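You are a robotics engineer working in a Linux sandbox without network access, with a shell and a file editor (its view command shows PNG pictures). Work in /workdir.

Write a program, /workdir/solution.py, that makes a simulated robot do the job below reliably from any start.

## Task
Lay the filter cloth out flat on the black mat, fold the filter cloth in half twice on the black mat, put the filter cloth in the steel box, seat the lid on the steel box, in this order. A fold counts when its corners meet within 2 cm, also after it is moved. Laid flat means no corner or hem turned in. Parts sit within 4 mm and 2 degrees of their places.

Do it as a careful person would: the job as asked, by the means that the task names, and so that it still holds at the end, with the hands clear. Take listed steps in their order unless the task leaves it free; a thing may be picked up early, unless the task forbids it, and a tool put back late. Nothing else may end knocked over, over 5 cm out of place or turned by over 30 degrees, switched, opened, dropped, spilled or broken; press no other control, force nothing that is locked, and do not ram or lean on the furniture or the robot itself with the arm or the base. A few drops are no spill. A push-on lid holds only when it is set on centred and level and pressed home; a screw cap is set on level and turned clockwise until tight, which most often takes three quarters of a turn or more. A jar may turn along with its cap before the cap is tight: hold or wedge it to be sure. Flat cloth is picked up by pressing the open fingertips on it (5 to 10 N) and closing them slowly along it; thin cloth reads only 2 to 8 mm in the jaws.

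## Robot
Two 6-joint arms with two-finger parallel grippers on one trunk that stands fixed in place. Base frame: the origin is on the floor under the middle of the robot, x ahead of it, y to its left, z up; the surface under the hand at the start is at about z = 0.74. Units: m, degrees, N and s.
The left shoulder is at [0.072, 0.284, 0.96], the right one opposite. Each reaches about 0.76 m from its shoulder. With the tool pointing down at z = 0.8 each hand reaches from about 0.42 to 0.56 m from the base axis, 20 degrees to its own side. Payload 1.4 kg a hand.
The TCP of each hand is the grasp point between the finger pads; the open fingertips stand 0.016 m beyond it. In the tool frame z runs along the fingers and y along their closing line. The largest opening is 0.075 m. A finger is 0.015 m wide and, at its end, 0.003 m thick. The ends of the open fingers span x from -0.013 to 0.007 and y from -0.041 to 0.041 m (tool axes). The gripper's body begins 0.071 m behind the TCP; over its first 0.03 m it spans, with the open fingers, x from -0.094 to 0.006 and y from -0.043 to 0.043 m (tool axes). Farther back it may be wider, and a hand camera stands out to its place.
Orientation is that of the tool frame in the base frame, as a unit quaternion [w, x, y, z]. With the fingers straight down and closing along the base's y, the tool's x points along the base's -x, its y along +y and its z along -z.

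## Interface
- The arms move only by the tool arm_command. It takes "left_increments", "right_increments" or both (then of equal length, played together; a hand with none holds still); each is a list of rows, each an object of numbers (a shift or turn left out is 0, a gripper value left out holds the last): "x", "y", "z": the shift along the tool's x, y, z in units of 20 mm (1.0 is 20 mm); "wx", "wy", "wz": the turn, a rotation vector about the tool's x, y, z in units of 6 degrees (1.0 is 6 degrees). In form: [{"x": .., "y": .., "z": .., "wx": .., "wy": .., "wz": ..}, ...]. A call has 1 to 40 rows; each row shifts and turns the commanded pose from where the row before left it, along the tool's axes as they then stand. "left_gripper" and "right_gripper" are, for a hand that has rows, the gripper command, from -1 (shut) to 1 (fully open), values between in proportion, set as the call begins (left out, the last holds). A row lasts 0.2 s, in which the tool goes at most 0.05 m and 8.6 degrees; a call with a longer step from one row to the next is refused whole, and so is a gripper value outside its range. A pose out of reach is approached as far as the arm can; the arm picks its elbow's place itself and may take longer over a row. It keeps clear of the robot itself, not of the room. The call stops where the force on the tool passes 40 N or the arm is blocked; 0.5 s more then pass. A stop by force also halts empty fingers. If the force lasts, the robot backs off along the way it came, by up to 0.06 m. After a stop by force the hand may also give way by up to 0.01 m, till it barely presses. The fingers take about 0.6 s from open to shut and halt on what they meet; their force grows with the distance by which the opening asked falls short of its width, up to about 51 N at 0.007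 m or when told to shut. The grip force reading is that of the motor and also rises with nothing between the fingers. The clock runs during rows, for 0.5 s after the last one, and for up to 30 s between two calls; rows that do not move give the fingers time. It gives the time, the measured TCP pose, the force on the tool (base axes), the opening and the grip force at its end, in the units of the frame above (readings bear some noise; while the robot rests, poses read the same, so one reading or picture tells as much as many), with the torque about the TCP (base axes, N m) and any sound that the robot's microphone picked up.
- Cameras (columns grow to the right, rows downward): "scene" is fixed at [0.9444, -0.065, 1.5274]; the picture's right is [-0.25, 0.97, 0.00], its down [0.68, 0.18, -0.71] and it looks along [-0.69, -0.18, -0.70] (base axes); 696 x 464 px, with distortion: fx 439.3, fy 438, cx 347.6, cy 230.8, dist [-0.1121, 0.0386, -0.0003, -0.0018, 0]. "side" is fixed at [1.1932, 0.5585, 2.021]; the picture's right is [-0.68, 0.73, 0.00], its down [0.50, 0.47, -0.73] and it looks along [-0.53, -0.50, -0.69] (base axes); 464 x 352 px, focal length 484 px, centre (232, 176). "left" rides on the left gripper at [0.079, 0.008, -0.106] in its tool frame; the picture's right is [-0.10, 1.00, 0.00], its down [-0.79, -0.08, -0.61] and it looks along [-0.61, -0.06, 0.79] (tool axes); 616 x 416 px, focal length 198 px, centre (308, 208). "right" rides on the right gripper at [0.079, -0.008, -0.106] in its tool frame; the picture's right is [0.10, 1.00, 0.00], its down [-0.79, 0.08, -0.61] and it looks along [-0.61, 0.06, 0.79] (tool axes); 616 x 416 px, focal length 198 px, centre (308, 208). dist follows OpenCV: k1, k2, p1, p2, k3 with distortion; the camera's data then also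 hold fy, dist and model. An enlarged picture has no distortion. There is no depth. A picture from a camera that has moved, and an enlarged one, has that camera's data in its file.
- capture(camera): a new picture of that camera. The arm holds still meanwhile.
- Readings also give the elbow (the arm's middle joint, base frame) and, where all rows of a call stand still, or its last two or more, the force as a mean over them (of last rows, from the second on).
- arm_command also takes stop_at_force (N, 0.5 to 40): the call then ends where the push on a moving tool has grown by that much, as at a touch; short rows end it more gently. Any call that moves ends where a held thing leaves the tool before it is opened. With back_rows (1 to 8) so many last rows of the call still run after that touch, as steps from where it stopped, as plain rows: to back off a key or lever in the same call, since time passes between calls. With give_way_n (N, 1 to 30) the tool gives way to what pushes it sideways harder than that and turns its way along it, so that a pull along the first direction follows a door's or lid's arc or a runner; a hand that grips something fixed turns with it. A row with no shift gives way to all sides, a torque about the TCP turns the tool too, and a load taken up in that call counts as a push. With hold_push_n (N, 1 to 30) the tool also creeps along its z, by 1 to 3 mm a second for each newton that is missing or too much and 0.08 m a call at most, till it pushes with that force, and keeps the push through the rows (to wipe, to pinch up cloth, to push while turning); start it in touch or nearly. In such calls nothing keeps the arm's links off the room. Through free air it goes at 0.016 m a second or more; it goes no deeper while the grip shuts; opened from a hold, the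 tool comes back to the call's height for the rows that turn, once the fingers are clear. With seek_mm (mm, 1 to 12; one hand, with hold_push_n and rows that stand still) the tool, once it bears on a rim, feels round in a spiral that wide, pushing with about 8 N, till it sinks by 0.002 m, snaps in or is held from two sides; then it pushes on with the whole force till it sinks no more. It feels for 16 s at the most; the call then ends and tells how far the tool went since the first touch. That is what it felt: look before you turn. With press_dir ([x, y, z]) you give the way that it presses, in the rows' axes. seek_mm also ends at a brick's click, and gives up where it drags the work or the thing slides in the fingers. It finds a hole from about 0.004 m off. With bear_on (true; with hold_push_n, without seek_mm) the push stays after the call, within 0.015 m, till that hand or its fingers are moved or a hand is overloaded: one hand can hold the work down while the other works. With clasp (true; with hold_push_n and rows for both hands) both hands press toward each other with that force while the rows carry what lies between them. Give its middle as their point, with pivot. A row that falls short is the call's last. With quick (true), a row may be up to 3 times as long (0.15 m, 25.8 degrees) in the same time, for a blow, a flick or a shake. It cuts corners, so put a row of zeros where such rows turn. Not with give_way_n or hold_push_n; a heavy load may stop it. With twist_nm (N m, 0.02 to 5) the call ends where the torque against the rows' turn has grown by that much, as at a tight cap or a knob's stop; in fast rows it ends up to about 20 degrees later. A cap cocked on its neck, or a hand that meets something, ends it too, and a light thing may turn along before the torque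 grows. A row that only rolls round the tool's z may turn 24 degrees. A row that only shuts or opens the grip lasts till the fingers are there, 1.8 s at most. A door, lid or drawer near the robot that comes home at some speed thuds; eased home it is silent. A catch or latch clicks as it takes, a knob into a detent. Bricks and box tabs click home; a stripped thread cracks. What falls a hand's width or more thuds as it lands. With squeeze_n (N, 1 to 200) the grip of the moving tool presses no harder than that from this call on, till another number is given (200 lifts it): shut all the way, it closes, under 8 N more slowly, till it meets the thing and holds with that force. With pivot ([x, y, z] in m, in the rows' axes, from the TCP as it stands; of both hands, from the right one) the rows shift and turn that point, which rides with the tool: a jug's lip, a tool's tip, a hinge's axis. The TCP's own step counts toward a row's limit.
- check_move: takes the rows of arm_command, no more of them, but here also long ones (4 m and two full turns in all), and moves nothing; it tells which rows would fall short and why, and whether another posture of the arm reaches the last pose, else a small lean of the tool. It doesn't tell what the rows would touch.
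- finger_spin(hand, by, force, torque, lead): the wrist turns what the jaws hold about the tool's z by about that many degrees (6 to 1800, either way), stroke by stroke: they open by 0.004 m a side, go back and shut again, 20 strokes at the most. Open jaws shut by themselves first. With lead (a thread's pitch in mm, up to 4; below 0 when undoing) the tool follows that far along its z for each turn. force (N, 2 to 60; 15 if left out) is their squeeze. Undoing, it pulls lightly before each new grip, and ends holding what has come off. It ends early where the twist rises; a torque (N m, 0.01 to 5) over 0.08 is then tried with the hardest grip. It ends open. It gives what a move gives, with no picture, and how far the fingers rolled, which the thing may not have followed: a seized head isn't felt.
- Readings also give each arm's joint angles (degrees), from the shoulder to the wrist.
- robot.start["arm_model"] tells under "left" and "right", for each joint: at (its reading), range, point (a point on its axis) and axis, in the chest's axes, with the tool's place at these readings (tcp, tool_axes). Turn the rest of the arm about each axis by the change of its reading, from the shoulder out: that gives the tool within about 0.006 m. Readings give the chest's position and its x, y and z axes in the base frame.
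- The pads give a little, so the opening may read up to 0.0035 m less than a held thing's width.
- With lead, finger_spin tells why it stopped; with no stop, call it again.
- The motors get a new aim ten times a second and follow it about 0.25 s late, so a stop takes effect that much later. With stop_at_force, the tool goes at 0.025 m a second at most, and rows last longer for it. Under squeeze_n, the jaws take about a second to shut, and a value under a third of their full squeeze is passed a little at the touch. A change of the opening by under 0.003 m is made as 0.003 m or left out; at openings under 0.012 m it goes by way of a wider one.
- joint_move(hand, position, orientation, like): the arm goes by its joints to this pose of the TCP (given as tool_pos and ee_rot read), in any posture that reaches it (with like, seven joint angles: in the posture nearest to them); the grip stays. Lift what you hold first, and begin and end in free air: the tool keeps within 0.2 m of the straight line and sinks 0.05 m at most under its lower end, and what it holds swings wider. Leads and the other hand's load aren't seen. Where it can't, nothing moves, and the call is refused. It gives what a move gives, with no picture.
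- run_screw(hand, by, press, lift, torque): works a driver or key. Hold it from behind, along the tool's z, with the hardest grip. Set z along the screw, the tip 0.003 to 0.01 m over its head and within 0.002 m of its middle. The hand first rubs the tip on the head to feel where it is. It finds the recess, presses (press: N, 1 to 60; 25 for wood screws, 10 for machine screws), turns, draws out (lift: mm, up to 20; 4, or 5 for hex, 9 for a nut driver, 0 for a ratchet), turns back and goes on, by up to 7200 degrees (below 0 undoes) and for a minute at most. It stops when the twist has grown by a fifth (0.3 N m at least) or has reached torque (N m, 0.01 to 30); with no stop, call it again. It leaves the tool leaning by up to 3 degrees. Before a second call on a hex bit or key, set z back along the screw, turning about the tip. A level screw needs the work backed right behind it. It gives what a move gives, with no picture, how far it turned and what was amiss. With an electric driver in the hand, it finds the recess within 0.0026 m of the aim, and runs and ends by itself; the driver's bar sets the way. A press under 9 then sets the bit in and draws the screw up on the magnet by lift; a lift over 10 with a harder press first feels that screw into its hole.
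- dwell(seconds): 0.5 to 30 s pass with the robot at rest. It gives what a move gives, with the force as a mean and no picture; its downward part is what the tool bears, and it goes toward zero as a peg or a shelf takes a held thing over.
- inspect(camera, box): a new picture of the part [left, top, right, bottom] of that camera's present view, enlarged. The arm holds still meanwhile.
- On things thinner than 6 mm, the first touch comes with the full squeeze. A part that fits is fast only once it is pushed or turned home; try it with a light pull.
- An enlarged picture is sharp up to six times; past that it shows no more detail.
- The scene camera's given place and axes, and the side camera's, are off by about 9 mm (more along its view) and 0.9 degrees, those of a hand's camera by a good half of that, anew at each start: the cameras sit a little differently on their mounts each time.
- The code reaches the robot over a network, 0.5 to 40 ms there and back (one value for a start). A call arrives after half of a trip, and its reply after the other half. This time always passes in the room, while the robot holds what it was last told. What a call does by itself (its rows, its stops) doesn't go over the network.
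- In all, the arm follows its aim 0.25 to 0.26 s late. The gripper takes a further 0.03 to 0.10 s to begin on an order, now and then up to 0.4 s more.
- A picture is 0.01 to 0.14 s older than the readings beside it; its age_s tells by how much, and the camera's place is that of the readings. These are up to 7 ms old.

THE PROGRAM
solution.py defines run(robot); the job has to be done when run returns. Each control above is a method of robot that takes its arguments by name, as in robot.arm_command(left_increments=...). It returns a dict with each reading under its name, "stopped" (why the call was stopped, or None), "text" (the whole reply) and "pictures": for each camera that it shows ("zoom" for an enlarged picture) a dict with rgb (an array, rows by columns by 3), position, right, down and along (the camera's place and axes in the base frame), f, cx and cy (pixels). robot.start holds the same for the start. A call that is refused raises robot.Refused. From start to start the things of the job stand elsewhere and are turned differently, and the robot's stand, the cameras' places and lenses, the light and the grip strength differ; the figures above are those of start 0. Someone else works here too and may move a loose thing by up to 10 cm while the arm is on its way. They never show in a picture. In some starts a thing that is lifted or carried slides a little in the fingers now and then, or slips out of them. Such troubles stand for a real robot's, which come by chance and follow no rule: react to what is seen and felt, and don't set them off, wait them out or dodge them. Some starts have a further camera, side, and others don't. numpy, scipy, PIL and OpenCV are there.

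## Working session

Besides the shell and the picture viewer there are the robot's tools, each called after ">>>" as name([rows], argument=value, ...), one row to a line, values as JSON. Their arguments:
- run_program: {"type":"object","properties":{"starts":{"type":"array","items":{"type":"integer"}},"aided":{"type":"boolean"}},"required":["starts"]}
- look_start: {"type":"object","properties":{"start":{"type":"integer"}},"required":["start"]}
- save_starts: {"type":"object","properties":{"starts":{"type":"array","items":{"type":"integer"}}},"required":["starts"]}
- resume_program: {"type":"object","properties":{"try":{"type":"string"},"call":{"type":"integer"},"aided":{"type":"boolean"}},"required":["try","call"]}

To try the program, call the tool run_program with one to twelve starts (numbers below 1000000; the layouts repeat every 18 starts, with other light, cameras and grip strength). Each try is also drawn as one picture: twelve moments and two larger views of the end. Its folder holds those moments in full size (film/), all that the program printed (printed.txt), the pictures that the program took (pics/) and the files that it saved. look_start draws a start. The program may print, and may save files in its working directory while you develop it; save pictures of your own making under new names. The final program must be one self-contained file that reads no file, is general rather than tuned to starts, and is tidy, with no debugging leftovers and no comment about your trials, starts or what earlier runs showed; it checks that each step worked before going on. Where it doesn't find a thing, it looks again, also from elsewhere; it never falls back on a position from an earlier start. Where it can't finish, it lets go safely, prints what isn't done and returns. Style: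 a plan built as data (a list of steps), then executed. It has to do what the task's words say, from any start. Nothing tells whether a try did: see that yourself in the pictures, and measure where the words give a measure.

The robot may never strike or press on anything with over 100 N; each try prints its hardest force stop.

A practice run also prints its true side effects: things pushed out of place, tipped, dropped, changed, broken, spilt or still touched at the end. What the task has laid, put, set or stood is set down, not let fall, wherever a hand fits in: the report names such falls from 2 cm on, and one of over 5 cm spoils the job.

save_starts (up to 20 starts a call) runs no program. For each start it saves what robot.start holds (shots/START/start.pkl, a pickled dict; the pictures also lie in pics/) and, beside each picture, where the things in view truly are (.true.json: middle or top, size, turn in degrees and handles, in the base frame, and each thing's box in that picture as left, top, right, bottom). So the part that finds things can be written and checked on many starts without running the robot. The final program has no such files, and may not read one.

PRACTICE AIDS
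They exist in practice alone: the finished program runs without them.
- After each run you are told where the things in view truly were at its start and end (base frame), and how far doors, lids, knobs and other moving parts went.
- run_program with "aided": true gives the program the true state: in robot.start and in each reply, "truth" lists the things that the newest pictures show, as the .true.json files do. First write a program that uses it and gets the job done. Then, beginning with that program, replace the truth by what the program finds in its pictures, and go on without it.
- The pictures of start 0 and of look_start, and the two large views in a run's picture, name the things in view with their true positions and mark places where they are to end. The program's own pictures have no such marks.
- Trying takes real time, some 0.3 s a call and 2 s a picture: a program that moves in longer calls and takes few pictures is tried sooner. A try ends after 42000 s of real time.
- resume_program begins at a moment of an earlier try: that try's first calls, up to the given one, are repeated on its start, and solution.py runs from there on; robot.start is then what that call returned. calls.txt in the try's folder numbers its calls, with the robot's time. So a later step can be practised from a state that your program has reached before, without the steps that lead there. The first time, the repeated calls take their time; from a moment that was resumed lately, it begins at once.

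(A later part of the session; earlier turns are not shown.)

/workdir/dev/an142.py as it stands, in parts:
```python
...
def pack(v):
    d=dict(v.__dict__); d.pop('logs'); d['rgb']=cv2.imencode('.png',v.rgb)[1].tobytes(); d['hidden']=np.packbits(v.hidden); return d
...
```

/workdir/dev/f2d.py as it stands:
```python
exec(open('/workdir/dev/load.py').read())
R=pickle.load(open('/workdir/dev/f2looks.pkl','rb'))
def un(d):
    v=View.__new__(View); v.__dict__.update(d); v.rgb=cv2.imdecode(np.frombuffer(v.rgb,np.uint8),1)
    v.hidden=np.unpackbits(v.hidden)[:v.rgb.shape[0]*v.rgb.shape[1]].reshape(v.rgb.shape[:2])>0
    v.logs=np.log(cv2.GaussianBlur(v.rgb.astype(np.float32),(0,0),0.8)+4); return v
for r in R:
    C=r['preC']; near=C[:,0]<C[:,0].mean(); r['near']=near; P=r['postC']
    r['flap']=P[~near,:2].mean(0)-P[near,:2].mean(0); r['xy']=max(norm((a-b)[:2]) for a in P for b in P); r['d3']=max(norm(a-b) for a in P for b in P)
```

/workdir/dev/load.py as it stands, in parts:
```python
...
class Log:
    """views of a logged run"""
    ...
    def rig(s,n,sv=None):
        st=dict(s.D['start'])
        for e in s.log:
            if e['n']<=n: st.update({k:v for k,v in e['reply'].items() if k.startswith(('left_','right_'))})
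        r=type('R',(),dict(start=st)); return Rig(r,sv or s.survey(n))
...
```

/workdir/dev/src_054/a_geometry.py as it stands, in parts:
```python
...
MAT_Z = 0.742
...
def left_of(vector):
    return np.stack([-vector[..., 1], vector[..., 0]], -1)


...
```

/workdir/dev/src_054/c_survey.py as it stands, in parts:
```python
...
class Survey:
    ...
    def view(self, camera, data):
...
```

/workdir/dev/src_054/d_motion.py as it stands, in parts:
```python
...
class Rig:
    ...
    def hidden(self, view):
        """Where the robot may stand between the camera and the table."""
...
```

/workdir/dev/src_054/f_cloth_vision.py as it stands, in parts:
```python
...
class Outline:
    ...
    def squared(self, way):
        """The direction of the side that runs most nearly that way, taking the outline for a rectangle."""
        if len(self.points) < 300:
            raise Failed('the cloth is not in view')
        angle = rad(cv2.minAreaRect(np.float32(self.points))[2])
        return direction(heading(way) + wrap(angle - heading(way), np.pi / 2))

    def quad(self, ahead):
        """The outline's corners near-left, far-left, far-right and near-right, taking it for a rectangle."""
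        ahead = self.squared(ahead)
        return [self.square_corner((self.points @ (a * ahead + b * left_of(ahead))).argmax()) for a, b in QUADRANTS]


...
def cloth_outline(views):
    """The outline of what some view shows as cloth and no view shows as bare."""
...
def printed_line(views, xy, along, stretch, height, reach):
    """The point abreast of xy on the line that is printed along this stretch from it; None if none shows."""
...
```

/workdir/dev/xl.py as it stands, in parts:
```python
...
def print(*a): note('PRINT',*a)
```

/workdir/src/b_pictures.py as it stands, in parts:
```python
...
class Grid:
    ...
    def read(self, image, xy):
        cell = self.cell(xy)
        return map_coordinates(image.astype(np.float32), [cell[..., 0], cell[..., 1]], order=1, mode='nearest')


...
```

View /workdir/dev/t.png

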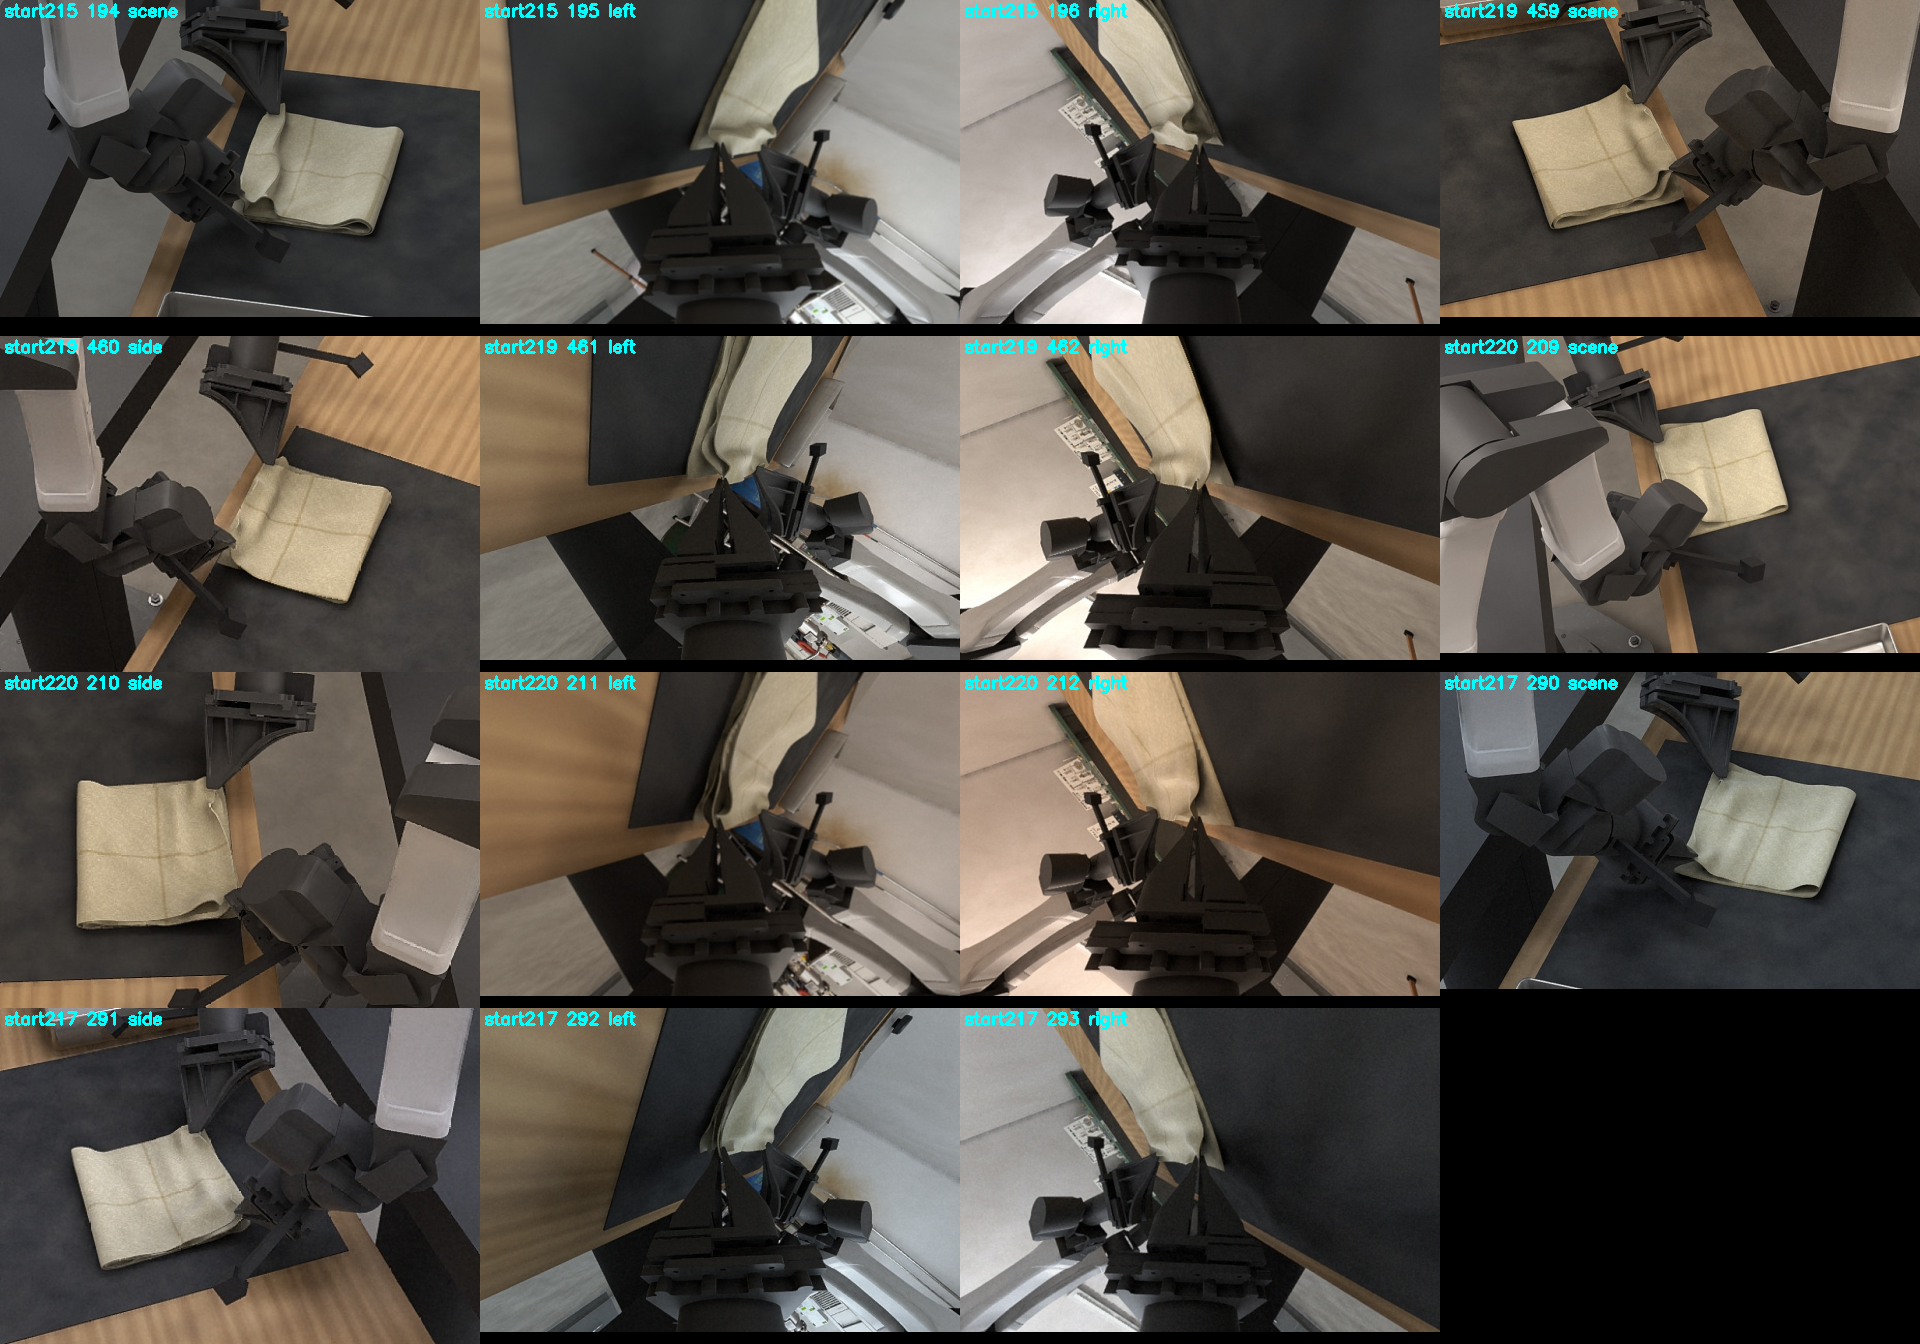

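```bash
cd /workdir; cat > dev/an152.py <<'EOF'
# pre-release views of F2: cache
exec(open('/workdir/dev/f2d.py').read())
exec(open('/workdir/dev/an142.py').read().split("def one")[0].split("from multiprocessing import Pool")[1])
from multiprocessing import Pool
def one(r):
    L=Log(r['run']); lines=open(f"/workdir/runs/{r['run']}/notes.txt").read().split('\n')
    l=[l for l in lines if 'snap end' in l and r['pren']<int(l[1:].split()[0])<r['postn']][0]; n=int(re.search(r'pic(\d+)',l)[1])
    ns=[k for k in(n,n+1) if L.by[k]['name']=='inspect']
    g=[l for l in lines if 'fold plan' in l and r['pren']<=int(l[1:].split()[0])<r['postn']][0]
    path=[]
    for k in range(n-4,n):
        if L.by[k]['name']=='arm_command': rig=L.rig(k); path.append((len(L.by[k]['args'].get('left_increments') or L.by[k]['args']['right_increments']),[h.tip-[0,0,MAT_Z] for h in rig.hands]))
    held=[l for l in lines if 'held Scoop' in l and r['pren']<=int(l[1:].split()[0])<r['postn']][-2:]
    return dict(views=[pack(L.view(k)) for k in ns],C=np.array(eval(re.search(r'(\[\[.*?\]\])',l)[1]))/1e3,plan=g,path=path,held=held)
with Pool(8) as p: E=p.map(one,R)
pickle.dump(E,open('/workdir/dev/f2end.pkl','wb'))
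for r,e in zip(R,E):
    if r['run'][:3] in('054',): print(r['run'],r['hem'],(r['flap']*1e3).round(),e['plan'][-30:],[(n,(np.array(t)*1e3).round().astype(int).tolist()) for n,t in e['path']])
EOF
python3 dev/an152.py
```

```text
054_start211 -1 [-3.  8.] n 2.587 [-177, 97] [-191, -29] [(20, [[-182, 98, 12], [-189, -21, 18]]), (2, [[-173, 91, 20], [-193, -28, 14]]), (2, [[-179, 97, 15], [-193, -27, 15]])]
054_start212 1 [-1. -8.] an 2.720 [-128, 112] [-118, 2] [(19, [[-127, 109, 17], [-124, 1, 15]]), (2, [[-129, 109, 16], [-117, 3, 15]]), (2, [[-127, 111, 16], [-118, 3, 15]])]
054_start213 1 [-5. -1.] n 2.736 [-172, 123] [-163, -1] [(20, [[-170, 118, 19], [-168, 1, 14]]), (2, [[-177, 122, 14], [-160, 3, 18]]), (2, [[-170, 122, 16], [-165, 0, 15]])]
054_start215 -1 [-22.  10.] n 3.027 [-169, 91] [-178, -38] [(19, [[-171, 86, 19], [-176, -29, 22]]), (2, [[-167, 86, 18], [-178, -33, 18]]), (2, [[-170, 87, 21], [-178, -34, 18]])]
054_start217 1 [ 8. -0.] an 2.542 [-125, 124] [-116, 1] [(19, [[-122, 120, 18], [-121, 4, 17]]), (2, [[-126, 123, 15], [-116, 4, 16]]), (2, [[-127, 123, 15], [-119, 2, 16]])]
054_start218 1 [-2.  4.] n 3.044 [-210, 112] [-196, -6] [(19, [[-210, 108, 18], [-199, -4, 14]]), (2, [[-209, 113, 15], [-192, -1, 18]]), (2, [[-209, 113, 15], [-194, -4, 17]])]
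054_start219 1 [ -8. -16.]  2.967 [-207, 115] [-197, -10] [(19, [[-210, 103, 25], [-203, -1, 22]]), (3, [[-211, 104, 21], [-199, 0, 22]]), (3, [[-209, 104, 26], [-205, -3, 18]])]
054_start220 1 [ 3. -1.] an 2.724 [-205, 125] [-197, 2] [(19, [[-207, 120, 16], [-204, 7, 15]]), (2, [[-206, 125, 15], [-193, 10, 21]]), (2, [[-206, 124, 16], [-200, 6, 18]])]
054_start221 1 [ -8. -11.] n 2.653 [-187, 69] [-179, -56] [(19, [[-185, 62, 22], [-183, -52, 17]]), (3, [[-188, 68, 16], [-178, -49, 19]]), (2, [[-188, 68, 16], [-183, -53, 16]])]
054_start222 -1 [-18. -15.] n 3.022 [-101, 94] [-113, -34] [(20, [[-106, 91, 15], [-111, -28, 19]]), (2, [[-99, 92, 19], [-113, -31, 16]]), (2, [[-103, 91, 16], [-113, -33, 17]])]
054_start222 -1 [-51. -28.] n 2.789 [-102, 80] [-110, -30] [(11, [[157, 72, 67], [155, -25, 74]]), (19, [[-104, 80, 14], [-114, -29, 12]]), (2, [[-102, 80, 14], [-109, -28, 16]])]
```

```bash
cd /workdir; cat > dev/an153.py <<'EOF'
exec(open('/workdir/dev/f2d.py').read())
E=pickle.load(open('/workdir/dev/f2end.pkl','rb')); FT=pickle.load(open('/workdir/dev/f2feat.pkl','rb'))
ims=[]
for r,e,f in zip(R,E,FT):
    pre=cloth_outline([un(d) for d in r['pre']]); vs=[un(d) for d in e['views']]
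    a=pre.squared(np.array([1.,0])); h=left_of(a)*r['hem']; F=np.array([a,h]).T
    q=pre.quad(a); c=q[0 if r['hem']>0 else 3].xy; c2=q[3 if r['hem']>0 else 0].xy
    g=lambda p,ax:np.nan if p is None else (p-c)@ax
    for v in vs: v.hidden[:]=False
    f['ex']=[g(printed_line([v],c+.08*a-.02*h,-h,(0.,.04),.008,.03),a) for v in vs]
    f['exc']=[g(printed_line([v],c+.08*a-.1*h,-h,(0.,.04),.008,.03),a) for v in vs]
    f['ey']=[g(printed_line([v],c+.09*a-.075*h,a,(0.,.045),.008,.03),h) for v in vs]
    f['ey2']=[g(printed_line([v],c+.035*a-.075*h,a,(0.,.035),.01,.03),h) for v in vs]
    o=cloth_outline(vs); B=(o.points-c)@F
    m=(B[:,1]>-.06)&(B[:,1]<-.025)&(B[:,0]>.12); f['efar']=np.median(B[m,0])
    tips=e['path'][-1][1]; f['tip']=(tips[r['hem']<0][:2]-c)@F; f['tipc']=(tips[r['hem']>0][:2]-c)@F
    hl=[l for l in e['held'] if f"Scoop {'lr'[r['hem']<0]}" in l]; f['pinch']=int(re.search(r'pinch (-?\d+)',hl[-1])[1]) if hl else np.nan
    f['EC']=(e['C'][:,:2]-c)@F; f['Fe']=f['EC'][~r['near']]
    I=lambda x:np.array(x)*1e3
    fl=(f['F'].mean(0)-f['N'].mean(0))*1e3
    print(f"{r['run']:13}{r['hem']:+d} flap{fl.round()} F{I(f['F'].mean(0)).round()} Fe{I(f['Fe'].mean(0)).round()} tip{I(f['tip']).round()} pinch {f['pinch']} ex{I(f['ex']).round()}{I(f['exc']).round()} px{f['px']*1e3:.0f} ey{I(f['ey']).round()}{I(f['ey2']).round()} py{f['py']*1e3:.0f} far {f['efar']*1e3:.0f} {f['far1']*1e3:.0f} len0 {(f['far0']-f['near0'])*1e3:.0f}")
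pickle.dump(FT,open('/workdir/dev/f2feat2.pkl','wb'))
EOF
python3 dev/an153.py | sed 's/\. /,/g; s/\.\]/]/g; s/  */ /g'
```

```text
040_start145 +1 flap[-5, 0] F[-2,-2] Fe[ 8,-15] tip[ 12,-23] pinch 36 ex[73,73][69,69] px74 ey[-69,-71][ nan -71] py-71 far 154 155 len0 324
040_start146 +1 flap[-6,-1] F[-1, 1] Fe[ 10,-13] tip[ 11,-23] pinch 34 ex[70,70][68,67] px70 ey[nan nan][-67,-66] py-66 far 151 151 len0 326
040_start148 +1 flap[-8,-2] F[-3,-1] Fe[ 9,-7] tip[ 12,-20] pinch 34 ex[79,85][75,nan] px77 ey[-64,-45][-64,-91] py-65 far 149 155 len0 327
040_start149 +1 flap[2,3] F[10, 3] Fe[15,-7] tip[ 13,-22] pinch 32 ex[83,83][76,nan] px84 ey[-66,-62][-65,-92] py-64 far 158 158 len0 326
040_start151 -1 flap[-2,-6] F[ 1,-3] Fe[ 11,-13] tip[ 9,-22] pinch 30 ex[70,nan][75,95] px70 ey[-64, nan][-71, nan] py-69 far nan 158 len0 327
040_start152 -1 flap[-10, 10] F[1,1] Fe[ 9,-14] tip[ 12,-19] pinch 33 ex[68,68][75,66] px69 ey[nan nan][-103, -62] py-61 far 153 153 len0 325
040_start154 -1 flap[-8,-6] F[ 9,-3] Fe[ 17,-13] tip[ 10,-21] pinch 30 ex[nan 82][64,80] px83 ey[ nan -71][ nan -70] py-66 far nan 167 len0 328
040_start156 +1 flap[ 3,-9] F[ 6,-6] Fe[ 12,-11] tip[ 8,-25] pinch 28 ex[77,77][75,76] px78 ey[-65,-63][-67,-63] py-67 far 160 160 len0 323
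040_start157 +1 flap[ -2,-11] F[ 5,-12] Fe[ 12,-14] tip[ 12,-20] pinch 36 ex[78,79][79,79] px79 ey[-66,-71][-72, nan] py-74 far 156 156 len0 327
040_start158 +1 flap[ 7,-6] F[ 9,-5] Fe[ 13,-11] tip[ 10,-20] pinch 36 ex[83,83][80,80] px84 ey[-67,-67][-70,-63] py-66 far 156 157 len0 325
040_start161 -1 flap[-6, 5] F[ 1,-2] Fe[16,-7] tip[ 12,-22] pinch 30 ex[72,73][75,75] px74 ey[-67,-67][-67,-70] py-69 far 155 156 len0 325
041_start163 +1 flap[ 7,-2] F[13,-4] Fe[ 20,-12] tip[ 14,-21] pinch 32 ex[79,79][81,81] px81 ey[-66,-69][-70,-71] py-73 far 159 159 len0 327
041_start164 +1 flap[ 6,-9] F[11,-8] Fe[ 21,-16] tip[ 17,-21] pinch 35 ex[86,85][85,83] px86 ey[-67, nan][-67,-69] py-67 far 162 162 len0 328
041_start167 +1 flap[2,0] F[7,1] Fe[15,-9] tip[ 14,-23] pinch 37 ex[78,77][74,73] px79 ey[-64,-66][-68,-64] py-66 far 157 157 len0 326
041_start169 +1 flap[ 9,-5] F[11,-2] Fe[ 20,-10] tip[ 17,-22] pinch 32 ex[87,86][88,86] px86 ey[-63,-64][-63,-64] py-66 far 163 162 len0 323
041_start170 +1 flap[ 4,-1] F[ 6,-0] Fe[20,-9] tip[ 14,-21] pinch 33 ex[74,74][76,77] px77 ey[-68,-75][-75,-71] py-73 far 157 159 len0 325
041_start172 -1 flap[-8, 2] F[-4, 1] Fe[ 9,-14] tip[ 15,-20] pinch 32 ex[70,71][71,70] px72 ey[-63,-66][-63,-68] py-65 far 152 152 len0 324
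041_start174 -1 flap[10, 7] F[ 7,-2] Fe[ 15,-13] tip[ 16,-21] pinch 33 ex[75,75][73,73] px76 ey[ nan -60][-61,-62] py-64 far 155 157 len0 323
041_start175 +1 flap[ 7,-12] F[ 7,-12] Fe[ 14,-14] tip[ 14,-18] pinch 29 ex[70,69][73,72] px69 ey[-69,-66][-71,-69] py-74 far 156 156 len0 323
041_start176 +1 flap[ 9,-5] F[10,-2] Fe[ 17,-12] tip[ 14,-22] pinch 32 ex[78,79][76,75] px79 ey[-65,-65][-68, nan] py-65 far 160 161 len0 324
050_start182 +1 flap[10,-3] F[ 9,-5] Fe[ 17,-18] tip[ 17,-26] pinch 31 ex[76,76][73,73] px76 ey[-71,-71][-64,-80] py-70 far 159 159 len0 320
050_start183 +1 flap[13,-0] F[14,-4] Fe[ 22,-11] tip[ 17,-21] pinch 35 ex[79,79][76,64] px79 ey[ nan -65][-69,-59] py-71 far 157 157 len0 321
050_start184 +1 flap[ 6,-10] F[ 7,-5] Fe[ 15,-15] tip[ 15,-23] pinch 35 ex[78,78][77,76] px78 ey[-69,-67][-70,-68] py-69 far 156 157 len0 325
050_start185 +1 flap[ 5,-4] F[4,3] Fe[13,-6] tip[ 13,-21] pinch 32 ex[72,72][71,72] px73 ey[-68,-65][nan nan] py-67 far 159 159 len0 325
050_start186 -1 flap[ 4,-4] F[ 8,-2] Fe[ 16,-13] tip[ 16,-19] pinch 29 ex[83,81][78,nan] px83 ey[-67,-67][-66,-67] py-62 far 158 159 len0 325
050_start188 +1 flap[ 8,-6] F[11,-8] Fe[ 20,-12] tip[ 16,-20] pinch 32 ex[87,86][51,83] px86 ey[-67,-70][-67,-74] py-74 far 159 159 len0 323
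050_start189 -1 flap[10,-7] F[11,-6] Fe[ 18,-10] tip[ 13,-20] pinch 33 ex[78,77][75,74] px76 ey[-66,-64][-64,-66] py-68 far 161 162 len0 325
050_start189 -1 flap[3,7] F[9,8] Fe[15,-7] tip[ 16,-20] pinch 30 ex[89,88][87,88] px88 ey[-58,-57][-58,-67] py-67 far 167 166 len0 332
050_start191 -1 flap[ 7,-6] F[17,-0] Fe[ 27,-14] tip[ 18,-20] pinch 33 ex[89,56][83,84] px90 ey[-58, nan][ nan -79] pynan far 164 164 len0 327
050_start192 +1 flap[ 5,-10] F[ 13,-15] Fe[ 17,-18] tip[ 17,-24] pinch 32 ex[83,83][85,85] px83 ey[-72,-71][ nan -82] py-87 far 163 163 len0 323
050_start195 +1 flap[ 14,-12] F[ 11,-14] Fe[ 23,-17] tip[ 16,-25] pinch 33 ex[77,77][75,74] px77 ey[-66,-67][nan nan] py-66 far 156 157 len0 320
050_start196 +1 flap[ 5,-3] F[ 7,-3] Fe[16,-6] tip[ 14,-22] pinch 35 ex[73,72][74,74] px73 ey[-64,-62][-68,-66] py-69 far 158 158 len0 325
050_start196 +1 flap[-4,12] F[9,3] Fe[15,-8] tip[ 18,-20] pinch 27 ex[82,82][77,78] px82 ey[-64,-62][-59,-66] py-58 far 164 164 len0 325
053_start199 +1 flap[ 6,-5] F[ 7,-6] Fe[ 19,-16] tip[ 11,-24] pinch 32 ex[72,72][71,70] px74 ey[-70,-72][-74, nan] py-70 far 155 156 len0 325
053_start200 +1 flap[-6,-1] F[ 2,-3] Fe[ 15,-12] tip[ 8,-19] pinch 33 ex[68,68][63,67] px69 ey[-66,-62][-63,-66] py-68 far 151 150 len0 324
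053_start201 +1 flap[-3,-6] F[5,1] Fe[13,-8] tip[ 10,-19] pinch 31 ex[72,72][71,72] px72 ey[-63,-59][-60,-68] py-64 far 157 157 len0 326
053_start202 -1 flap[4,0] F[3,0] Fe[11,-9] tip[ 10,-21] pinch 31 ex[74,73][70,71] px73 ey[ nan -65][-63,-66] py-63 far 157 158 len0 324
053_start203 -1 flap[-7, 4] F[3,1] Fe[ 14,-12] tip[ 13,-22] pinch 37 ex[66,66][66,67] px67 ey[-66,-63][-62,-68] py-63 far 155 155 len0 324
053_start205 -1 flap[-3,-4] F[-3, 0] Fe[ 8,-6] tip[ 8,-18] pinch 32 ex[77,78][76,76] px77 ey[-66,-63][-64, nan] py-63 far 155 155 len0 325
053_start206 -1 flap[0,7] F[-1, 5] Fe[ 3,-4] tip[ 9,-18] pinch 30 ex[71,70][67,66] px72 ey[-65,-62][-64,-63] py-63 far 157 158 len0 323
053_start207 -1 flap[-2, 3] F[ 6,-2] Fe[16,-7] tip[ 12,-18] pinch 27 ex[73,72][71,71] px72 ey[-64,-66][-68,-65] py-64 far 157 158 len0 325
053_start208 -1 flap[-7, 5] F[-5, 6] Fe[ 8,-5] tip[ 10,-17] pinch 33 ex[60,60][59,58] px60 ey[-63,-55][-58,-58] py-57 far 148 148 len0 321
053_start209 +1 flap[-9,-1] F[-1,-6] Fe[ 6,-13] tip[ 11,-19] pinch 36 ex[76,77][74,73] px77 ey[-69,-67][-67,-67] py-70 far 157 158 len0 326
053_start210 -1 flap[10, 8] F[8,5] Fe[17,-3] tip[ 11,-18] pinch 30 ex[75,74][74,74] px75 ey[-64,-66][-65, nan] py-62 far 156 157 len0 318
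054_start211 -1 flap[-3,-7] F[ 1,-6] Fe[ 11,-10] tip[ 6,-17] pinch 32 ex[72][68] px68 ey[-66][-65] py-68 far 154 153 len0 327
054_start212 +1 flap[-1,-7] F[ 4,-2] Fe[10,-9] tip[ 8,-16] pinch 31 ex[77,77][74,73] px76 ey[-67,-62][ nan -63] py-66 far 157 157 len0 326
054_start213 +1 flap[-5,-0] F[-1,-0] Fe[14,-6] tip[ 9,-16] pinch 28 ex[68][70] px70 ey[-70][-70] py-73 far 154 154 len0 324
054_start215 -1 flap[-22,-10] F[-21,-12] Fe[ 6,-9] tip[ 7,-19] pinch 31 ex[58][58] px58 ey[-84][-71] py-77 far 146 147 len0 327
054_start217 +1 flap[ 7,-0] F[7,2] Fe[11,-8] tip[ 5,-16] pinch 34 ex[77,77][75,75] px77 ey[-65,-67][-68,-64] py-66 far 156 158 len0 326
054_start218 +1 flap[-1, 4] F[-0, 7] Fe[13, 2] tip[ 8,-15] pinch 29 ex[67,66][64,65] px67 ey[-60,-61][-59,-61] py-63 far 151 152 len0 324
054_start219 +1 flap[ -9,-15] F[ -8,-15] Fe[ 6,-21] tip[ 5,-26] pinch 33 ex[58,57][62,62] px58 ey[-73,-72][-75,-81] py-79 far 148 148 len0 327
054_start220 +1 flap[ 2,-1] F[ 2,-2] Fe[13,-7] tip[ 7,-15] pinch 31 ex[71,71][70,70] px73 ey[-63,-70][-64,-64] py-69 far 154 155 len0 324
054_start221 +1 flap[ -8,-11] F[-7,-9] Fe[ 6,-10] tip[ 6,-16] pinch 34 ex[68,67][66,66] px68 ey[-74,-74][-77, nan] py-78 far 150 150 len0 324
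054_start222 -1 flap[-18, 16] F[ 6,-2] Fe[11,-8] tip[ 8,-16] pinch 37 ex[77,77][74,72] px80 ey[-67,-68][-64,-63] py-66 far 172 174 len0 327
054_start222 -1 flap[-50, 29] F[4,7] Fe[ 7,-11] tip[ 8,-17] pinch 31 ex[78,77][67,68] px79 ey[-72,-70][-67,-61] py-63 far 183 187 len0 325
numpy/_core/fromnumeric.py:3860: RuntimeWarning: Mean of empty slice.
  return _methods._mean(a, axis=axis, dtype=dtype,
numpy/_core/_methods.py:144: RuntimeWarning: invalid value encountered in scalar divide
  ret = ret.dtype.type(ret / rcount)
```

```bash
cd /workdir; cat > dev/an154.py <<'EOF'
exec(open('/workdir/dev/f2d.py').read())
FT=pickle.load(open('/workdir/dev/f2feat2.pkl','rb'))
for r,f in zip(R,FT):
    vs=[un(d) for d in r['pre']]; pre=cloth_outline(vs)
    a=pre.squared(np.array([1.,0])); h=left_of(a)*r['hem']; F=np.array([a,h]).T
    q=pre.quad(a); c=q[0 if r['hem']>0 else 3].xy; f['blunt']=q[0 if r['hem']>0 else 3].blunt
    g=lambda p,ax:np.nan if p is None else (p-c)@ax
    f['l1']=g(printed_line(vs,c+.08*a-.02*h,-h,(0.,.04),.004,.02),a)
    f['l2']=g(printed_line(vs,c+.16*a-.02*h,-h,(0.,.04),.004,.02),a)
    f['l3']=g(printed_line(vs,c+.24*a-.02*h,-h,(0.,.04),.004,.02),a)
    f['m1']=g(printed_line(vs,c+.02*a-.08*h,a,(0.,.04),.004,.02),h)
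    f['m3']=g(printed_line(vs,c+.26*a-.08*h,a,(0.,.04),.004,.02),h)
    A=(pre.points-c)@F
    def edge(P,ax,lo,hi,sign):
        m=(P[:,1-ax]>lo)&(P[:,1-ax]<hi)&((P[:,ax]-np.median(P[:,ax]))*sign>0.03); return np.median(P[m,ax]) if m.sum()>3 else np.nan
    f['hem3']=edge(A,1,.26,.3,1); f['cl3']=edge(A,1,.26,.3,-1)
    I=lambda x:(np.array(x)*1e3).round()
    P=f['pre']; o=np.argsort(r['preC'][:,2]+10*~r['near'])
    print(f"{r['run']:13}{r['hem']:+d} F-px {f['F'].mean(0)[0]*1e3-f['px']*1e3:.0f} near0 {f['near0']*1e3:.0f} lines",I([f['l1'],f['l2'],f['l3']]),f"far0 {f['far0']*1e3:.0f} m",I([f['m1'],f['m3']]),'hem',I([f['hem0'],f['hem3']]),'cl',I([f['cl0'],f['cl3']]),'pre',I(P[o]).astype(int).tolist(),'N',I(f['N']).astype(int).tolist())
pickle.dump(FT,open('/workdir/dev/f2feat3.pkl','wb'))
EOF
python3 dev/an154.py | sed 's/\. /,/g; s/\.\]/]/g; s/  */ /g; s/, /,/g'
```

```text
040_start145 +1 F-px -76 near0 1 lines [ 72,160,250] far0 324 m [-72,-71] hem [-1,0] cl [-158,-158] pre [[3,-5],[2,-4],[325,-2],[320,-6]] N [[4,-2],[2,-3]]
040_start146 +1 F-px -72 near0 0 lines [ 74,164,253] far0 326 m [-66,-68] hem [3,4] cl [-147,-157] pre [[1,-1],[3,3],[321,-21],[325,2]] N [[1,0],[8,4]]
040_start148 +1 F-px -80 near0 -1 lines [ 73,162,251] far0 326 m [-65,-77] hem [3,5] cl [-147,-145] pre [[4,4],[0,0],[328,-12],[322,2]] N [[0,0],[9,3]]
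040_start149 +1 F-px -74 near0 1 lines [ 73,163,252] far0 327 m [-66,-64] hem [-0,6] cl [-151,-153] pre [[9,-3],[4,3],[323,6],[318,-5]] N [[10,-3],[7,3]]
040_start151 -1 F-px -70 near0 2 lines [ 79,167,256] far0 329 m [-68,-63] hem [ 5,12] cl [-147,-148] pre [[2,1],[4,4],[326,13],[321,4]] N [[5,4],[2,2]]
040_start152 -1 F-px -68 near0 1 lines [ 76,166,255] far0 326 m [-72,-72] hem [ 0,-2] cl [-144,-155] pre [[14,-16],[2,-2],[324,4],[323,2]] N [[8,-2],[14,-16]]
040_start154 -1 F-px -75 near0 4 lines [ 79,168,256] far0 331 m [-68,-66] hem [2,5] cl [-150,-154] pre [[3,-9],[8,-3],[332,3],[328,7]] N [[24,11],[10,-5]]
040_start156 +1 F-px -72 near0 -0 lines [ 72,163,253] far0 323 m [-70,-70] hem [2,5] cl [-154,-155] pre [[5,0],[0,4],[324,6],[323,3]] N [[2,5],[5,0]]
040_start157 +1 F-px -74 near0 0 lines [ 74,164,253] far0 327 m [-69,-68] hem [2,5] cl [-156,-156] pre [[5,0],[10,-5],[327,7],[328,3]] N [[5,-2],[11,-1]]
040_start158 +1 F-px -75 near0 -0 lines [ 72,162,251] far0 325 m [-69,-68] hem [1,1] cl [-156,-158] pre [[1,-3],[0,1],[324,2],[321,-2]] N [[0,-2],[4,3]]
040_start161 -1 F-px -73 near0 1 lines [ 76,165,254] far0 325 m [-71,-72] hem [2,1] cl [-153,-158] pre [[2,0],[4,-12],[326,4],[322,1]] N [[6,-1],[9,-13]]
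041_start163 +1 F-px -68 near0 1 lines [ 74,163,252] far0 328 m [-67,-65] hem [2,5] cl [-154,-155] pre [[6,-3],[5,-1],[327,6],[325,4]] N [[5,-2],[7,-2]]
041_start164 +1 F-px -74 near0 1 lines [ 76,166,254] far0 329 m [-67,-65] hem [2,5] cl [-151,-155] pre [[2,-1],[7,2],[326,5],[329,-1]] N [[2,-1],[9,3]]
041_start167 +1 F-px -72 near0 2 lines [ 75,164,254] far0 328 m [-68,-66] hem [ 0,-5] cl [-154,-155] pre [[2,-1],[3,3],[324,-6],[328,5]] N [[2,-1],[8,2]]
041_start169 +1 F-px -76 near0 1 lines [ 72,162,251] far0 324 m [-61,-60] hem [4,9] cl [-148,-148] pre [[1,2],[0,5],[323,12],[324,9]] N [[2,5],[1,1]]
041_start170 +1 F-px -71 near0 1 lines [ 68,157,246] far0 326 m [-71,-70] hem [ 1,-0] cl [-159,-159] pre [[3,-5],[5,-1],[328,1],[318,-2]] N [[1,-2],[2,3]]
041_start172 -1 F-px -76 near0 3 lines [ 75,164,251] far0 327 m [-66,-69] hem [3,9] cl [-145,-140] pre [[2,-6],[3,2],[327,10],[327,-2]] N [[5,3],[2,-6]]
041_start174 -1 F-px -69 near0 -1 lines [ 72,161,250] far0 322 m [-72,-70] hem [-1,4] cl [-149,-157] pre [[-2,-1],[-4,-15],[322,5],[321,4]] N [[-2,-2],[-3,-14]]
041_start175 +1 F-px -62 near0 -1 lines [ 71,161,250] far0 322 m [-72,-72] hem [2,4] cl [-155,-157] pre [[-3,-4],[1,-4],[323,3],[315,-1]] N [[2,1],[-1,-2]]
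041_start176 +1 F-px -69 near0 2 lines [ 76,167,256] far0 326 m [-72,-72] hem [3,2] cl [-158,-157] pre [[2,1],[0,-1],[327,4],[328,2]] N [[3,5],[0,0]]
050_start182 +1 F-px -67 near0 -1 lines [ 72,160,250] far0 319 m [-78,-79] hem [-1,-8] cl [-161,-162] pre [[-2,-3],[-3,-5],[322,-10],[316,-13]] N [[0,0],[-2,-3]]
050_start183 +1 F-px -65 near0 -1 lines [ 67,157,246] far0 320 m [-66,-67] hem [3,7] cl [-146,-155] pre [[0,-7],[-3,1],[321,3],[314,0]] N [[0,-7],[1,0]]
050_start184 +1 F-px -70 near0 -1 lines [ 69,158,248] far0 324 m [-65,-65] hem [4,9] cl [-153,-153] pre [[-2,3],[-1,3],[325,6],[319,0]] N [[-2,4],[4,6]]
050_start185 +1 F-px -68 near0 -1 lines [ 72,161,250] far0 324 m [-67,-72] hem [3,1] cl [-152,-152] pre [[1,4],[0,4],[326,1],[311,-10]] N [[0,8],[-1,6]]
050_start186 -1 F-px -74 near0 -0 lines [ 74,165,254] far0 325 m [-75,-75] hem [ 0,-2] cl [-161,-161] pre [[3,-1],[1,-1],[327,-2],[319,-6]] N [[7,4],[2,0]]
050_start188 +1 F-px -75 near0 3 lines [ 72,162,251] far0 326 m [-68,-64] hem [3,6] cl [-149,-152] pre [[1,-7],[2,0],[325,8],[327,7]] N [[7,3],[1,-7]]
050_start189 -1 F-px -66 near0 1 lines [ 76,165,253] far0 325 m [-70,-69] hem [2,5] cl [-151,-155] pre [[-1,-3],[3,3],[324,6],[322,5]] N [[3,4],[-1,-3]]
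050_start189 -1 F-px -79 near0 2 lines [ 73,161,251] far0 334 m [-70,nan] hem [ 7,22] cl [-136,-140] pre [[2,-8],[11,4],[335,23],[316,10]] N [[10,5],[2,-4]]
050_start191 -1 F-px -73 near0 1 lines [ 76,166,256] far0 328 m [nan nan] hem [ 8,14] cl [-127,-138] pre [[13,0],[5,13],[327,19],[322,17]] N [[7,13],[13,0]]
050_start192 +1 F-px -70 near0 3 lines [ 75,163,252] far0 326 m [-67,-66] hem [1,5] cl [-157,-156] pre [[4,-8],[3,-1],[328,4],[321,-3]] N [[6,-9],[8,-2]]
050_start195 +1 F-px -67 near0 -0 lines [ 72,161,251] far0 319 m [-73,-74] hem [1,2] cl [-158,-160] pre [[-2,-4],[1,-2],[310,-10],[324,2]] N [[-3,-1],[-2,-3]]
050_start196 +1 F-px -66 near0 0 lines [ 73,163,252] far0 325 m [-70,-68] hem [3,7] cl [-152,-152] pre [[1,-2],[0,1],[326,5],[321,5]] N [[3,1],[1,-2]]
050_start196 +1 F-px -73 near0 2 lines [ 78,167,257] far0 327 m [-70,-65] hem [2,5] cl [-144,-152] pre [[0,-5],[5,3],[325,6],[320,-6]] N [[17,-7],[9,-12]]
053_start199 +1 F-px -67 near0 -1 lines [ 68,156,246] far0 324 m [-74,-71] hem [1,1] cl [-160,-160] pre [[0,-4],[13,-10],[325,-1],[321,-3]] N [[-1,-3],[4,-1]]
053_start200 +1 F-px -67 near0 1 lines [ 72,162,251] far0 325 m [-65,-63] hem [3,8] cl [-150,-152] pre [[14,-8],[-1,4],[328,8],[316,2]] N [[14,-9],[3,4]]
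053_start201 +1 F-px -67 near0 3 lines [ 77,167,255] far0 329 m [-66,-70] hem [6,4] cl [-148,-151] pre [[5,9],[4,4],[331,3],[321,0]] N [[9,6],[7,8]]
053_start202 -1 F-px -71 near0 -3 lines [ 69,158,248] far0 321 m [-74,-74] hem [ 1,-4] cl [-157,-158] pre [[-3,-3],[-6,1],[320,-1],[318,-1]] N [[1,2],[-3,-2]]
053_start203 -1 F-px -64 near0 1 lines [ 74,164,254] far0 325 m [-72,-70] hem [3,5] cl [-155,-156] pre [[1,-1],[14,-9],[329,4],[322,-4]] N [[7,2],[14,-9]]
053_start205 -1 F-px -80 near0 -1 lines [ 70,159,248] far0 324 m [-63,-60] hem [ 3,11] cl [-146,-148] pre [[-1,2],[-2,6],[325,13],[322,12]] N [[1,6],[0,2]]
053_start206 -1 F-px -73 near0 -0 lines [ 72,161,251] far0 323 m [-74,-72] hem [2,1] cl [-156,-157] pre [[-2,-1],[-3,-5],[324,1],[322,1]] N [[-1,-4],[-2,-1]]
053_start207 -1 F-px -66 near0 -0 lines [ 73,162,252] far0 325 m [-73,-71] hem [3,3] cl [-155,-156] pre [[11,-12],[2,-7],[322,2],[322,3]] N [[4,1],[11,-12]]
053_start208 -1 F-px -66 near0 2 lines [ 75,164,252] far0 323 m [-68,-65] hem [3,8] cl [-140,-150] pre [[0,-1],[3,1],[324,12],[313,-1]] N [[3,4],[0,-1]]
053_start209 +1 F-px -78 near0 2 lines [ 75,164,253] far0 329 m [-69,-68] hem [-1,4] cl [-155,-156] pre [[3,-4],[4,-2],[328,-6],[326,3]] N [[4,-7],[11,-4]]
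053_start210 -1 F-px -68 near0 3 lines [ 74,163,250] far0 321 m [-69,-67] hem [4,8] cl [-149,-153] pre [[-3,-9],[0,0],[322,9],[310,0]] N [[-1,3],[-4,-9]]
054_start211 -1 F-px -67 near0 1 lines [ 74,164,253] far0 328 m [-73,-72] hem [2,2] cl [-157,-158] pre [[2,1],[0,-2],[326,2],[322,2]] N [[7,4],[1,-1]]
054_start212 +1 F-px -72 near0 2 lines [ 74,163,251] far0 328 m [-63,-62] hem [-1,6] cl [-148,-152] pre [[4,1],[2,7],[327,6],[323,8]] N [[4,1],[6,9]]
054_start213 +1 F-px -71 near0 1 lines [ 71,162,250] far0 324 m [-71,-69] hem [1,3] cl [-157,-158] pre [[1,-3],[-2,-3],[329,3],[319,-7]] N [[3,2],[4,-2]]
054_start215 -1 F-px -79 near0 1 lines [ 70,160,249] far0 327 m [-70,-69] hem [-1,-1] cl [-161,-160] pre [[0,-2],[0,-1],[327,1],[324,-1]] N [[0,-2],[3,-1]]
054_start217 +1 F-px -69 near0 -1 lines [ 68,158,248] far0 325 m [-69,-67] hem [3,5] cl [-156,-157] pre [[0,0],[-1,-6],[326,3],[322,1]] N [[-1,1],[0,4]]
054_start218 +1 F-px -67 near0 2 lines [ 75,164,254] far0 326 m [-71,-69] hem [1,6] cl [-150,-154] pre [[-1,1],[2,1],[326,5],[320,1]] N [[4,5],[-1,1]]
054_start219 +1 F-px -66 near0 -3 lines [ 70,160,248] far0 325 m [-73,-78] hem [-0,-6] cl [-157,-155] pre [[2,-2],[-2,0],[321,-6],[326,-17]] N [[0,2],[2,-2]]
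054_start220 +1 F-px -71 near0 -2 lines [ 68,157,247] far0 323 m [-70,-69] hem [2,4] cl [-158,-158] pre [[-1,3],[3,-7],[323,1],[321,0]] N [[-1,2],[-1,-3]]
054_start221 +1 F-px -74 near0 0 lines [ 69,160,249] far0 324 m [-71,-71] hem [1,1] cl [-158,-157] pre [[0,0],[0,-5],[325,0],[324,1]] N [[3,4],[0,0]]
054_start222 -1 F-px -74 near0 1 lines [ 76,165,255] far0 328 m [-76,-74] hem [-0,-2] cl [-161,-161] pre [[3,-1],[1,-2],[326,0],[319,-8]] N [[26,-17],[23,-18]]
054_start222 -1 F-px -75 near0 -1 lines [ 68,157,247] far0 324 m [-62,-65] hem [1,3] cl [-148,-153] pre [[-1,3],[-1,1],[322,6],[315,-2]] N [[52,-25],[58,-18]]
```

```bash
cd /workdir; cat > dev/an155.py <<'EOF'
import pickle,numpy as np,warnings; warnings.simplefilter('ignore')
np.set_printoptions(precision=2,suppress=True,linewidth=200)
D=[f for f in pickle.load(open('/workdir/dev/f2feat3.pkl','rb')) if '222' not in f['run'] and np.isfinite([f['py'],f['m1'],f['m3'],f['efar']]).all()]
G=lambda fn:np.array([fn(f) for f in D])*1e3
med=lambda v:np.nanmedian(v)
X=dict(px=G(lambda f:f['px']),py=G(lambda f:f['py']),ex=G(lambda f:med(f['ex'])),ey=G(lambda f:med([x if abs(x+.068)<.017 else np.nan for x in f['ey']+f['ey2']])),far=G(lambda f:f['efar']),tipx=G(lambda f:f['tip'][0]),tipy=G(lambda f:f['tip'][1]),hemside=G(lambda f:f['hem'])/1e3,pinch=G(lambda f:f['pinch'])/1e3,
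  **{k:G(lambda f:f[k]) for k in('l1','l2','l3','m1','m3','near0','far0','hem0','hem3','cl0','cl3','blunt')})
X['ey']=np.where(np.isfinite(X['ey']),X['ey'],X['py'])
X['gx']=2*X['far']-X['far0']; X['dx']=X['ex']-X['l1']; X['dy']=X['ey']-X['m1']; X['d3']=X['far0']-X['l3']; X['w3']=X['hem3']-X['m3']; X['w1']=X['hem0']-X['m1']
flap=G(lambda f:f['F'].mean(0)-f['N'].mean(0)); Fm=G(lambda f:f['F'].mean(0)); Nm=G(lambda f:f['N'].mean(0))
print(len(D),'flap',flap.mean(0),flap.std(0),'F',Fm.mean(0),Fm.std(0),'N',Nm.mean(0),Nm.std(0))
def reg(y,names,tag=''):
    A=np.c_[np.ones(len(y)),np.array([X[n] for n in names]).T]; w=np.linalg.lstsq(A,y,rcond=None)[0]; H=A@np.linalg.pinv(A); loo=(y-A@w)/(1-H.diagonal()); print(tag,names,w,'loo sd %.1f'%loo.std()); return y-loo
for n in(['tipx'],['ex'],['gx'],['far'],['ex','gx'],['ex','d3'],['ex','d3','gx'],['ex','gx','tipx'],['far','l3'],['far','l3','far0'],['ex','d3','tipx']): reg(Fm[:,0],n,'Fx')
for n in(['l1'],['near0'],['l1','near0'],['l1','near0','blunt'],['l1','near0','w1']): reg(Nm[:,0],n,'Nx')
for n in(['tipx'],['dx'],['dx','d3'],['dx','d3','tipx'],['gx','near0'],['gx','near0','tipx'],['gx','l1','dx'],['gx','near0','dx'],['far','l2'],['far','l2','far0'],['far','l2','far0','near0'],['far','l2','far0','near0','ex']): reg(flap[:,0],n,'flapx')
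for n in(['tipy'],['ey'],['py'],['ey','tipy'],['ey','w3'],['ey','w3','tipy']): reg(Fm[:,1],n,'Fy')
for n in(['m1'],['hem0'],['m1','hem0'],['m1','hem0','cl0']): reg(Nm[:,1],n,'Ny')
for n in(['tipy'],['dy'],['dy','tipy'],['ey','m1'],['ey','m1','tipy'],['ey','m1','tipy','hemside'],['ey','m1','hem0','tipy'],['ey','m1','w3','tipy']): reg(flap[:,1],n,'flapy')
EOF
python3 dev/an155.py
```

```text
49 flap [ 0.79 -2.44] [7.35 6.14] F [ 4.07 -2.95] [6.53 5.35] N [ 3.28 -0.52] [3.73 3.63]
Fx ['tipx'] [-10.11   1.19] loo sd 5.3
Fx ['ex'] [-51.56   0.75] loo sd 4.6
Fx ['gx'] [12.99  0.68] loo sd 3.9
Fx ['far'] [-211.84    1.39] loo sd 4.0
Fx ['ex', 'gx'] [-13.88   0.33   0.49] loo sd 3.6
Fx ['ex', 'd3'] [-4.8   0.73 -0.61] loo sd 4.4
Fx ['ex', 'd3', 'gx'] [-5.47  0.34 -0.13  0.47] loo sd 3.7
Fx ['ex', 'gx', 'tipx'] [-14.22   0.28   0.44   0.27] loo sd 3.6
Fx ['far', 'l3'] [-171.44    1.42   -0.18] loo sd 4.0
Fx ['far', 'l3', 'far0'] [-75.97   1.38   0.06  -0.46] loo sd 4.0
Fx ['ex', 'd3', 'tipx'] [-12.83   0.59  -0.44   0.45] loo sd 4.4
Nx ['l1'] [-57.19   0.83] loo sd 3.1
Nx ['near0'] [2.54 1.33] loo sd 3.3
Nx ['l1', 'near0'] [-43.76   0.64   0.51] loo sd 3.1
Nx ['l1', 'near0', 'blunt'] [-46.45   0.65   0.24   0.47] loo sd 2.9
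Nx ['l1', 'near0', 'w1'] [-36.05   0.7    0.33  -0.16] loo sd 3.2
flapx ['tipx'] [-11.68   1.05] loo sd 6.7
flapx ['dx'] [-0.47  0.73] loo sd 5.7
flapx ['dx', 'd3'] [70.29  0.77 -0.96] loo sd 5.4
flapx ['dx', 'd3', 'tipx'] [58.19  0.71 -0.83  0.24] loo sd 5.4
flapx ['gx', 'near0'] [10.66  0.71 -0.87] loo sd 4.8
flapx ['gx', 'near0', 'tipx'] [ 6.78  0.64 -1.02  0.26] loo sd 4.9
flapx ['gx', 'l1', 'dx'] [49.9   0.62 -0.57  0.19] loo sd 4.6
flapx ['gx', 'near0', 'dx'] [ 8.12  0.56 -0.73  0.28] loo sd 4.7
flapx ['far', 'l2'] [-56.15   1.41  -1.  ] loo sd 5.2
flapx ['far', 'l2', 'far0'] [244.91   1.35  -0.42  -1.19] loo sd 4.6
flapx ['far', 'l2', 'far0', 'near0'] [284.44   1.34  -0.52  -1.26   0.38] loo sd 4.7
flapx ['far', 'l2', 'far0', 'near0', 'ex'] [345.89   0.9   -0.4   -1.37   0.3    0.33] loo sd 4.5
Fy ['tipy'] [11.78  0.73] loo sd 5.2
Fy ['ey'] [57.98  0.91] loo sd 4.1
Fy ['py'] [47.65  0.75] loo sd 3.6
Fy ['ey', 'tipy'] [60.04  0.83  0.37] loo sd 4.1
Fy ['ey', 'w3'] [79.52  0.96 -0.26] loo sd 4.1
Fy ['ey', 'w3', 'tipy'] [82.87  0.87 -0.27  0.38] loo sd 4.1
Ny ['m1'] [26.65  0.39] loo sd 3.5
Ny ['hem0'] [-2.03  0.83] loo sd 3.6
Ny ['m1', 'hem0'] [18.37  0.29  0.53] loo sd 3.5
Ny ['m1', 'hem0', 'cl0'] [-17.34   0.59   0.74  -0.37] loo sd 3.3
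flapy ['tipy'] [8.55 0.54] loo sd 6.2
flapy ['dy'] [-4.75  0.78] loo sd 5.2
flapy ['dy', 'tipy'] [2.62 0.74 0.36] loo sd 5.3
flapy ['ey', 'm1'] [32.18  1.   -0.46] loo sd 5.1
flapy ['ey', 'm1', 'tipy'] [32.65  0.96 -0.47  0.22] loo sd 5.1
flapy ['ey', 'm1', 'tipy', 'hemside'] [33.09  0.87 -0.37  0.16 -1.05] loo sd 5.2
flapy ['ey', 'm1', 'hem0', 'tipy'] [41.14  1.   -0.4  -0.42  0.22] loo sd 5.3
flapy ['ey', 'm1', 'w3', 'tipy'] [64.52  1.03 -0.53 -0.42  0.24] loo sd 5.1
```

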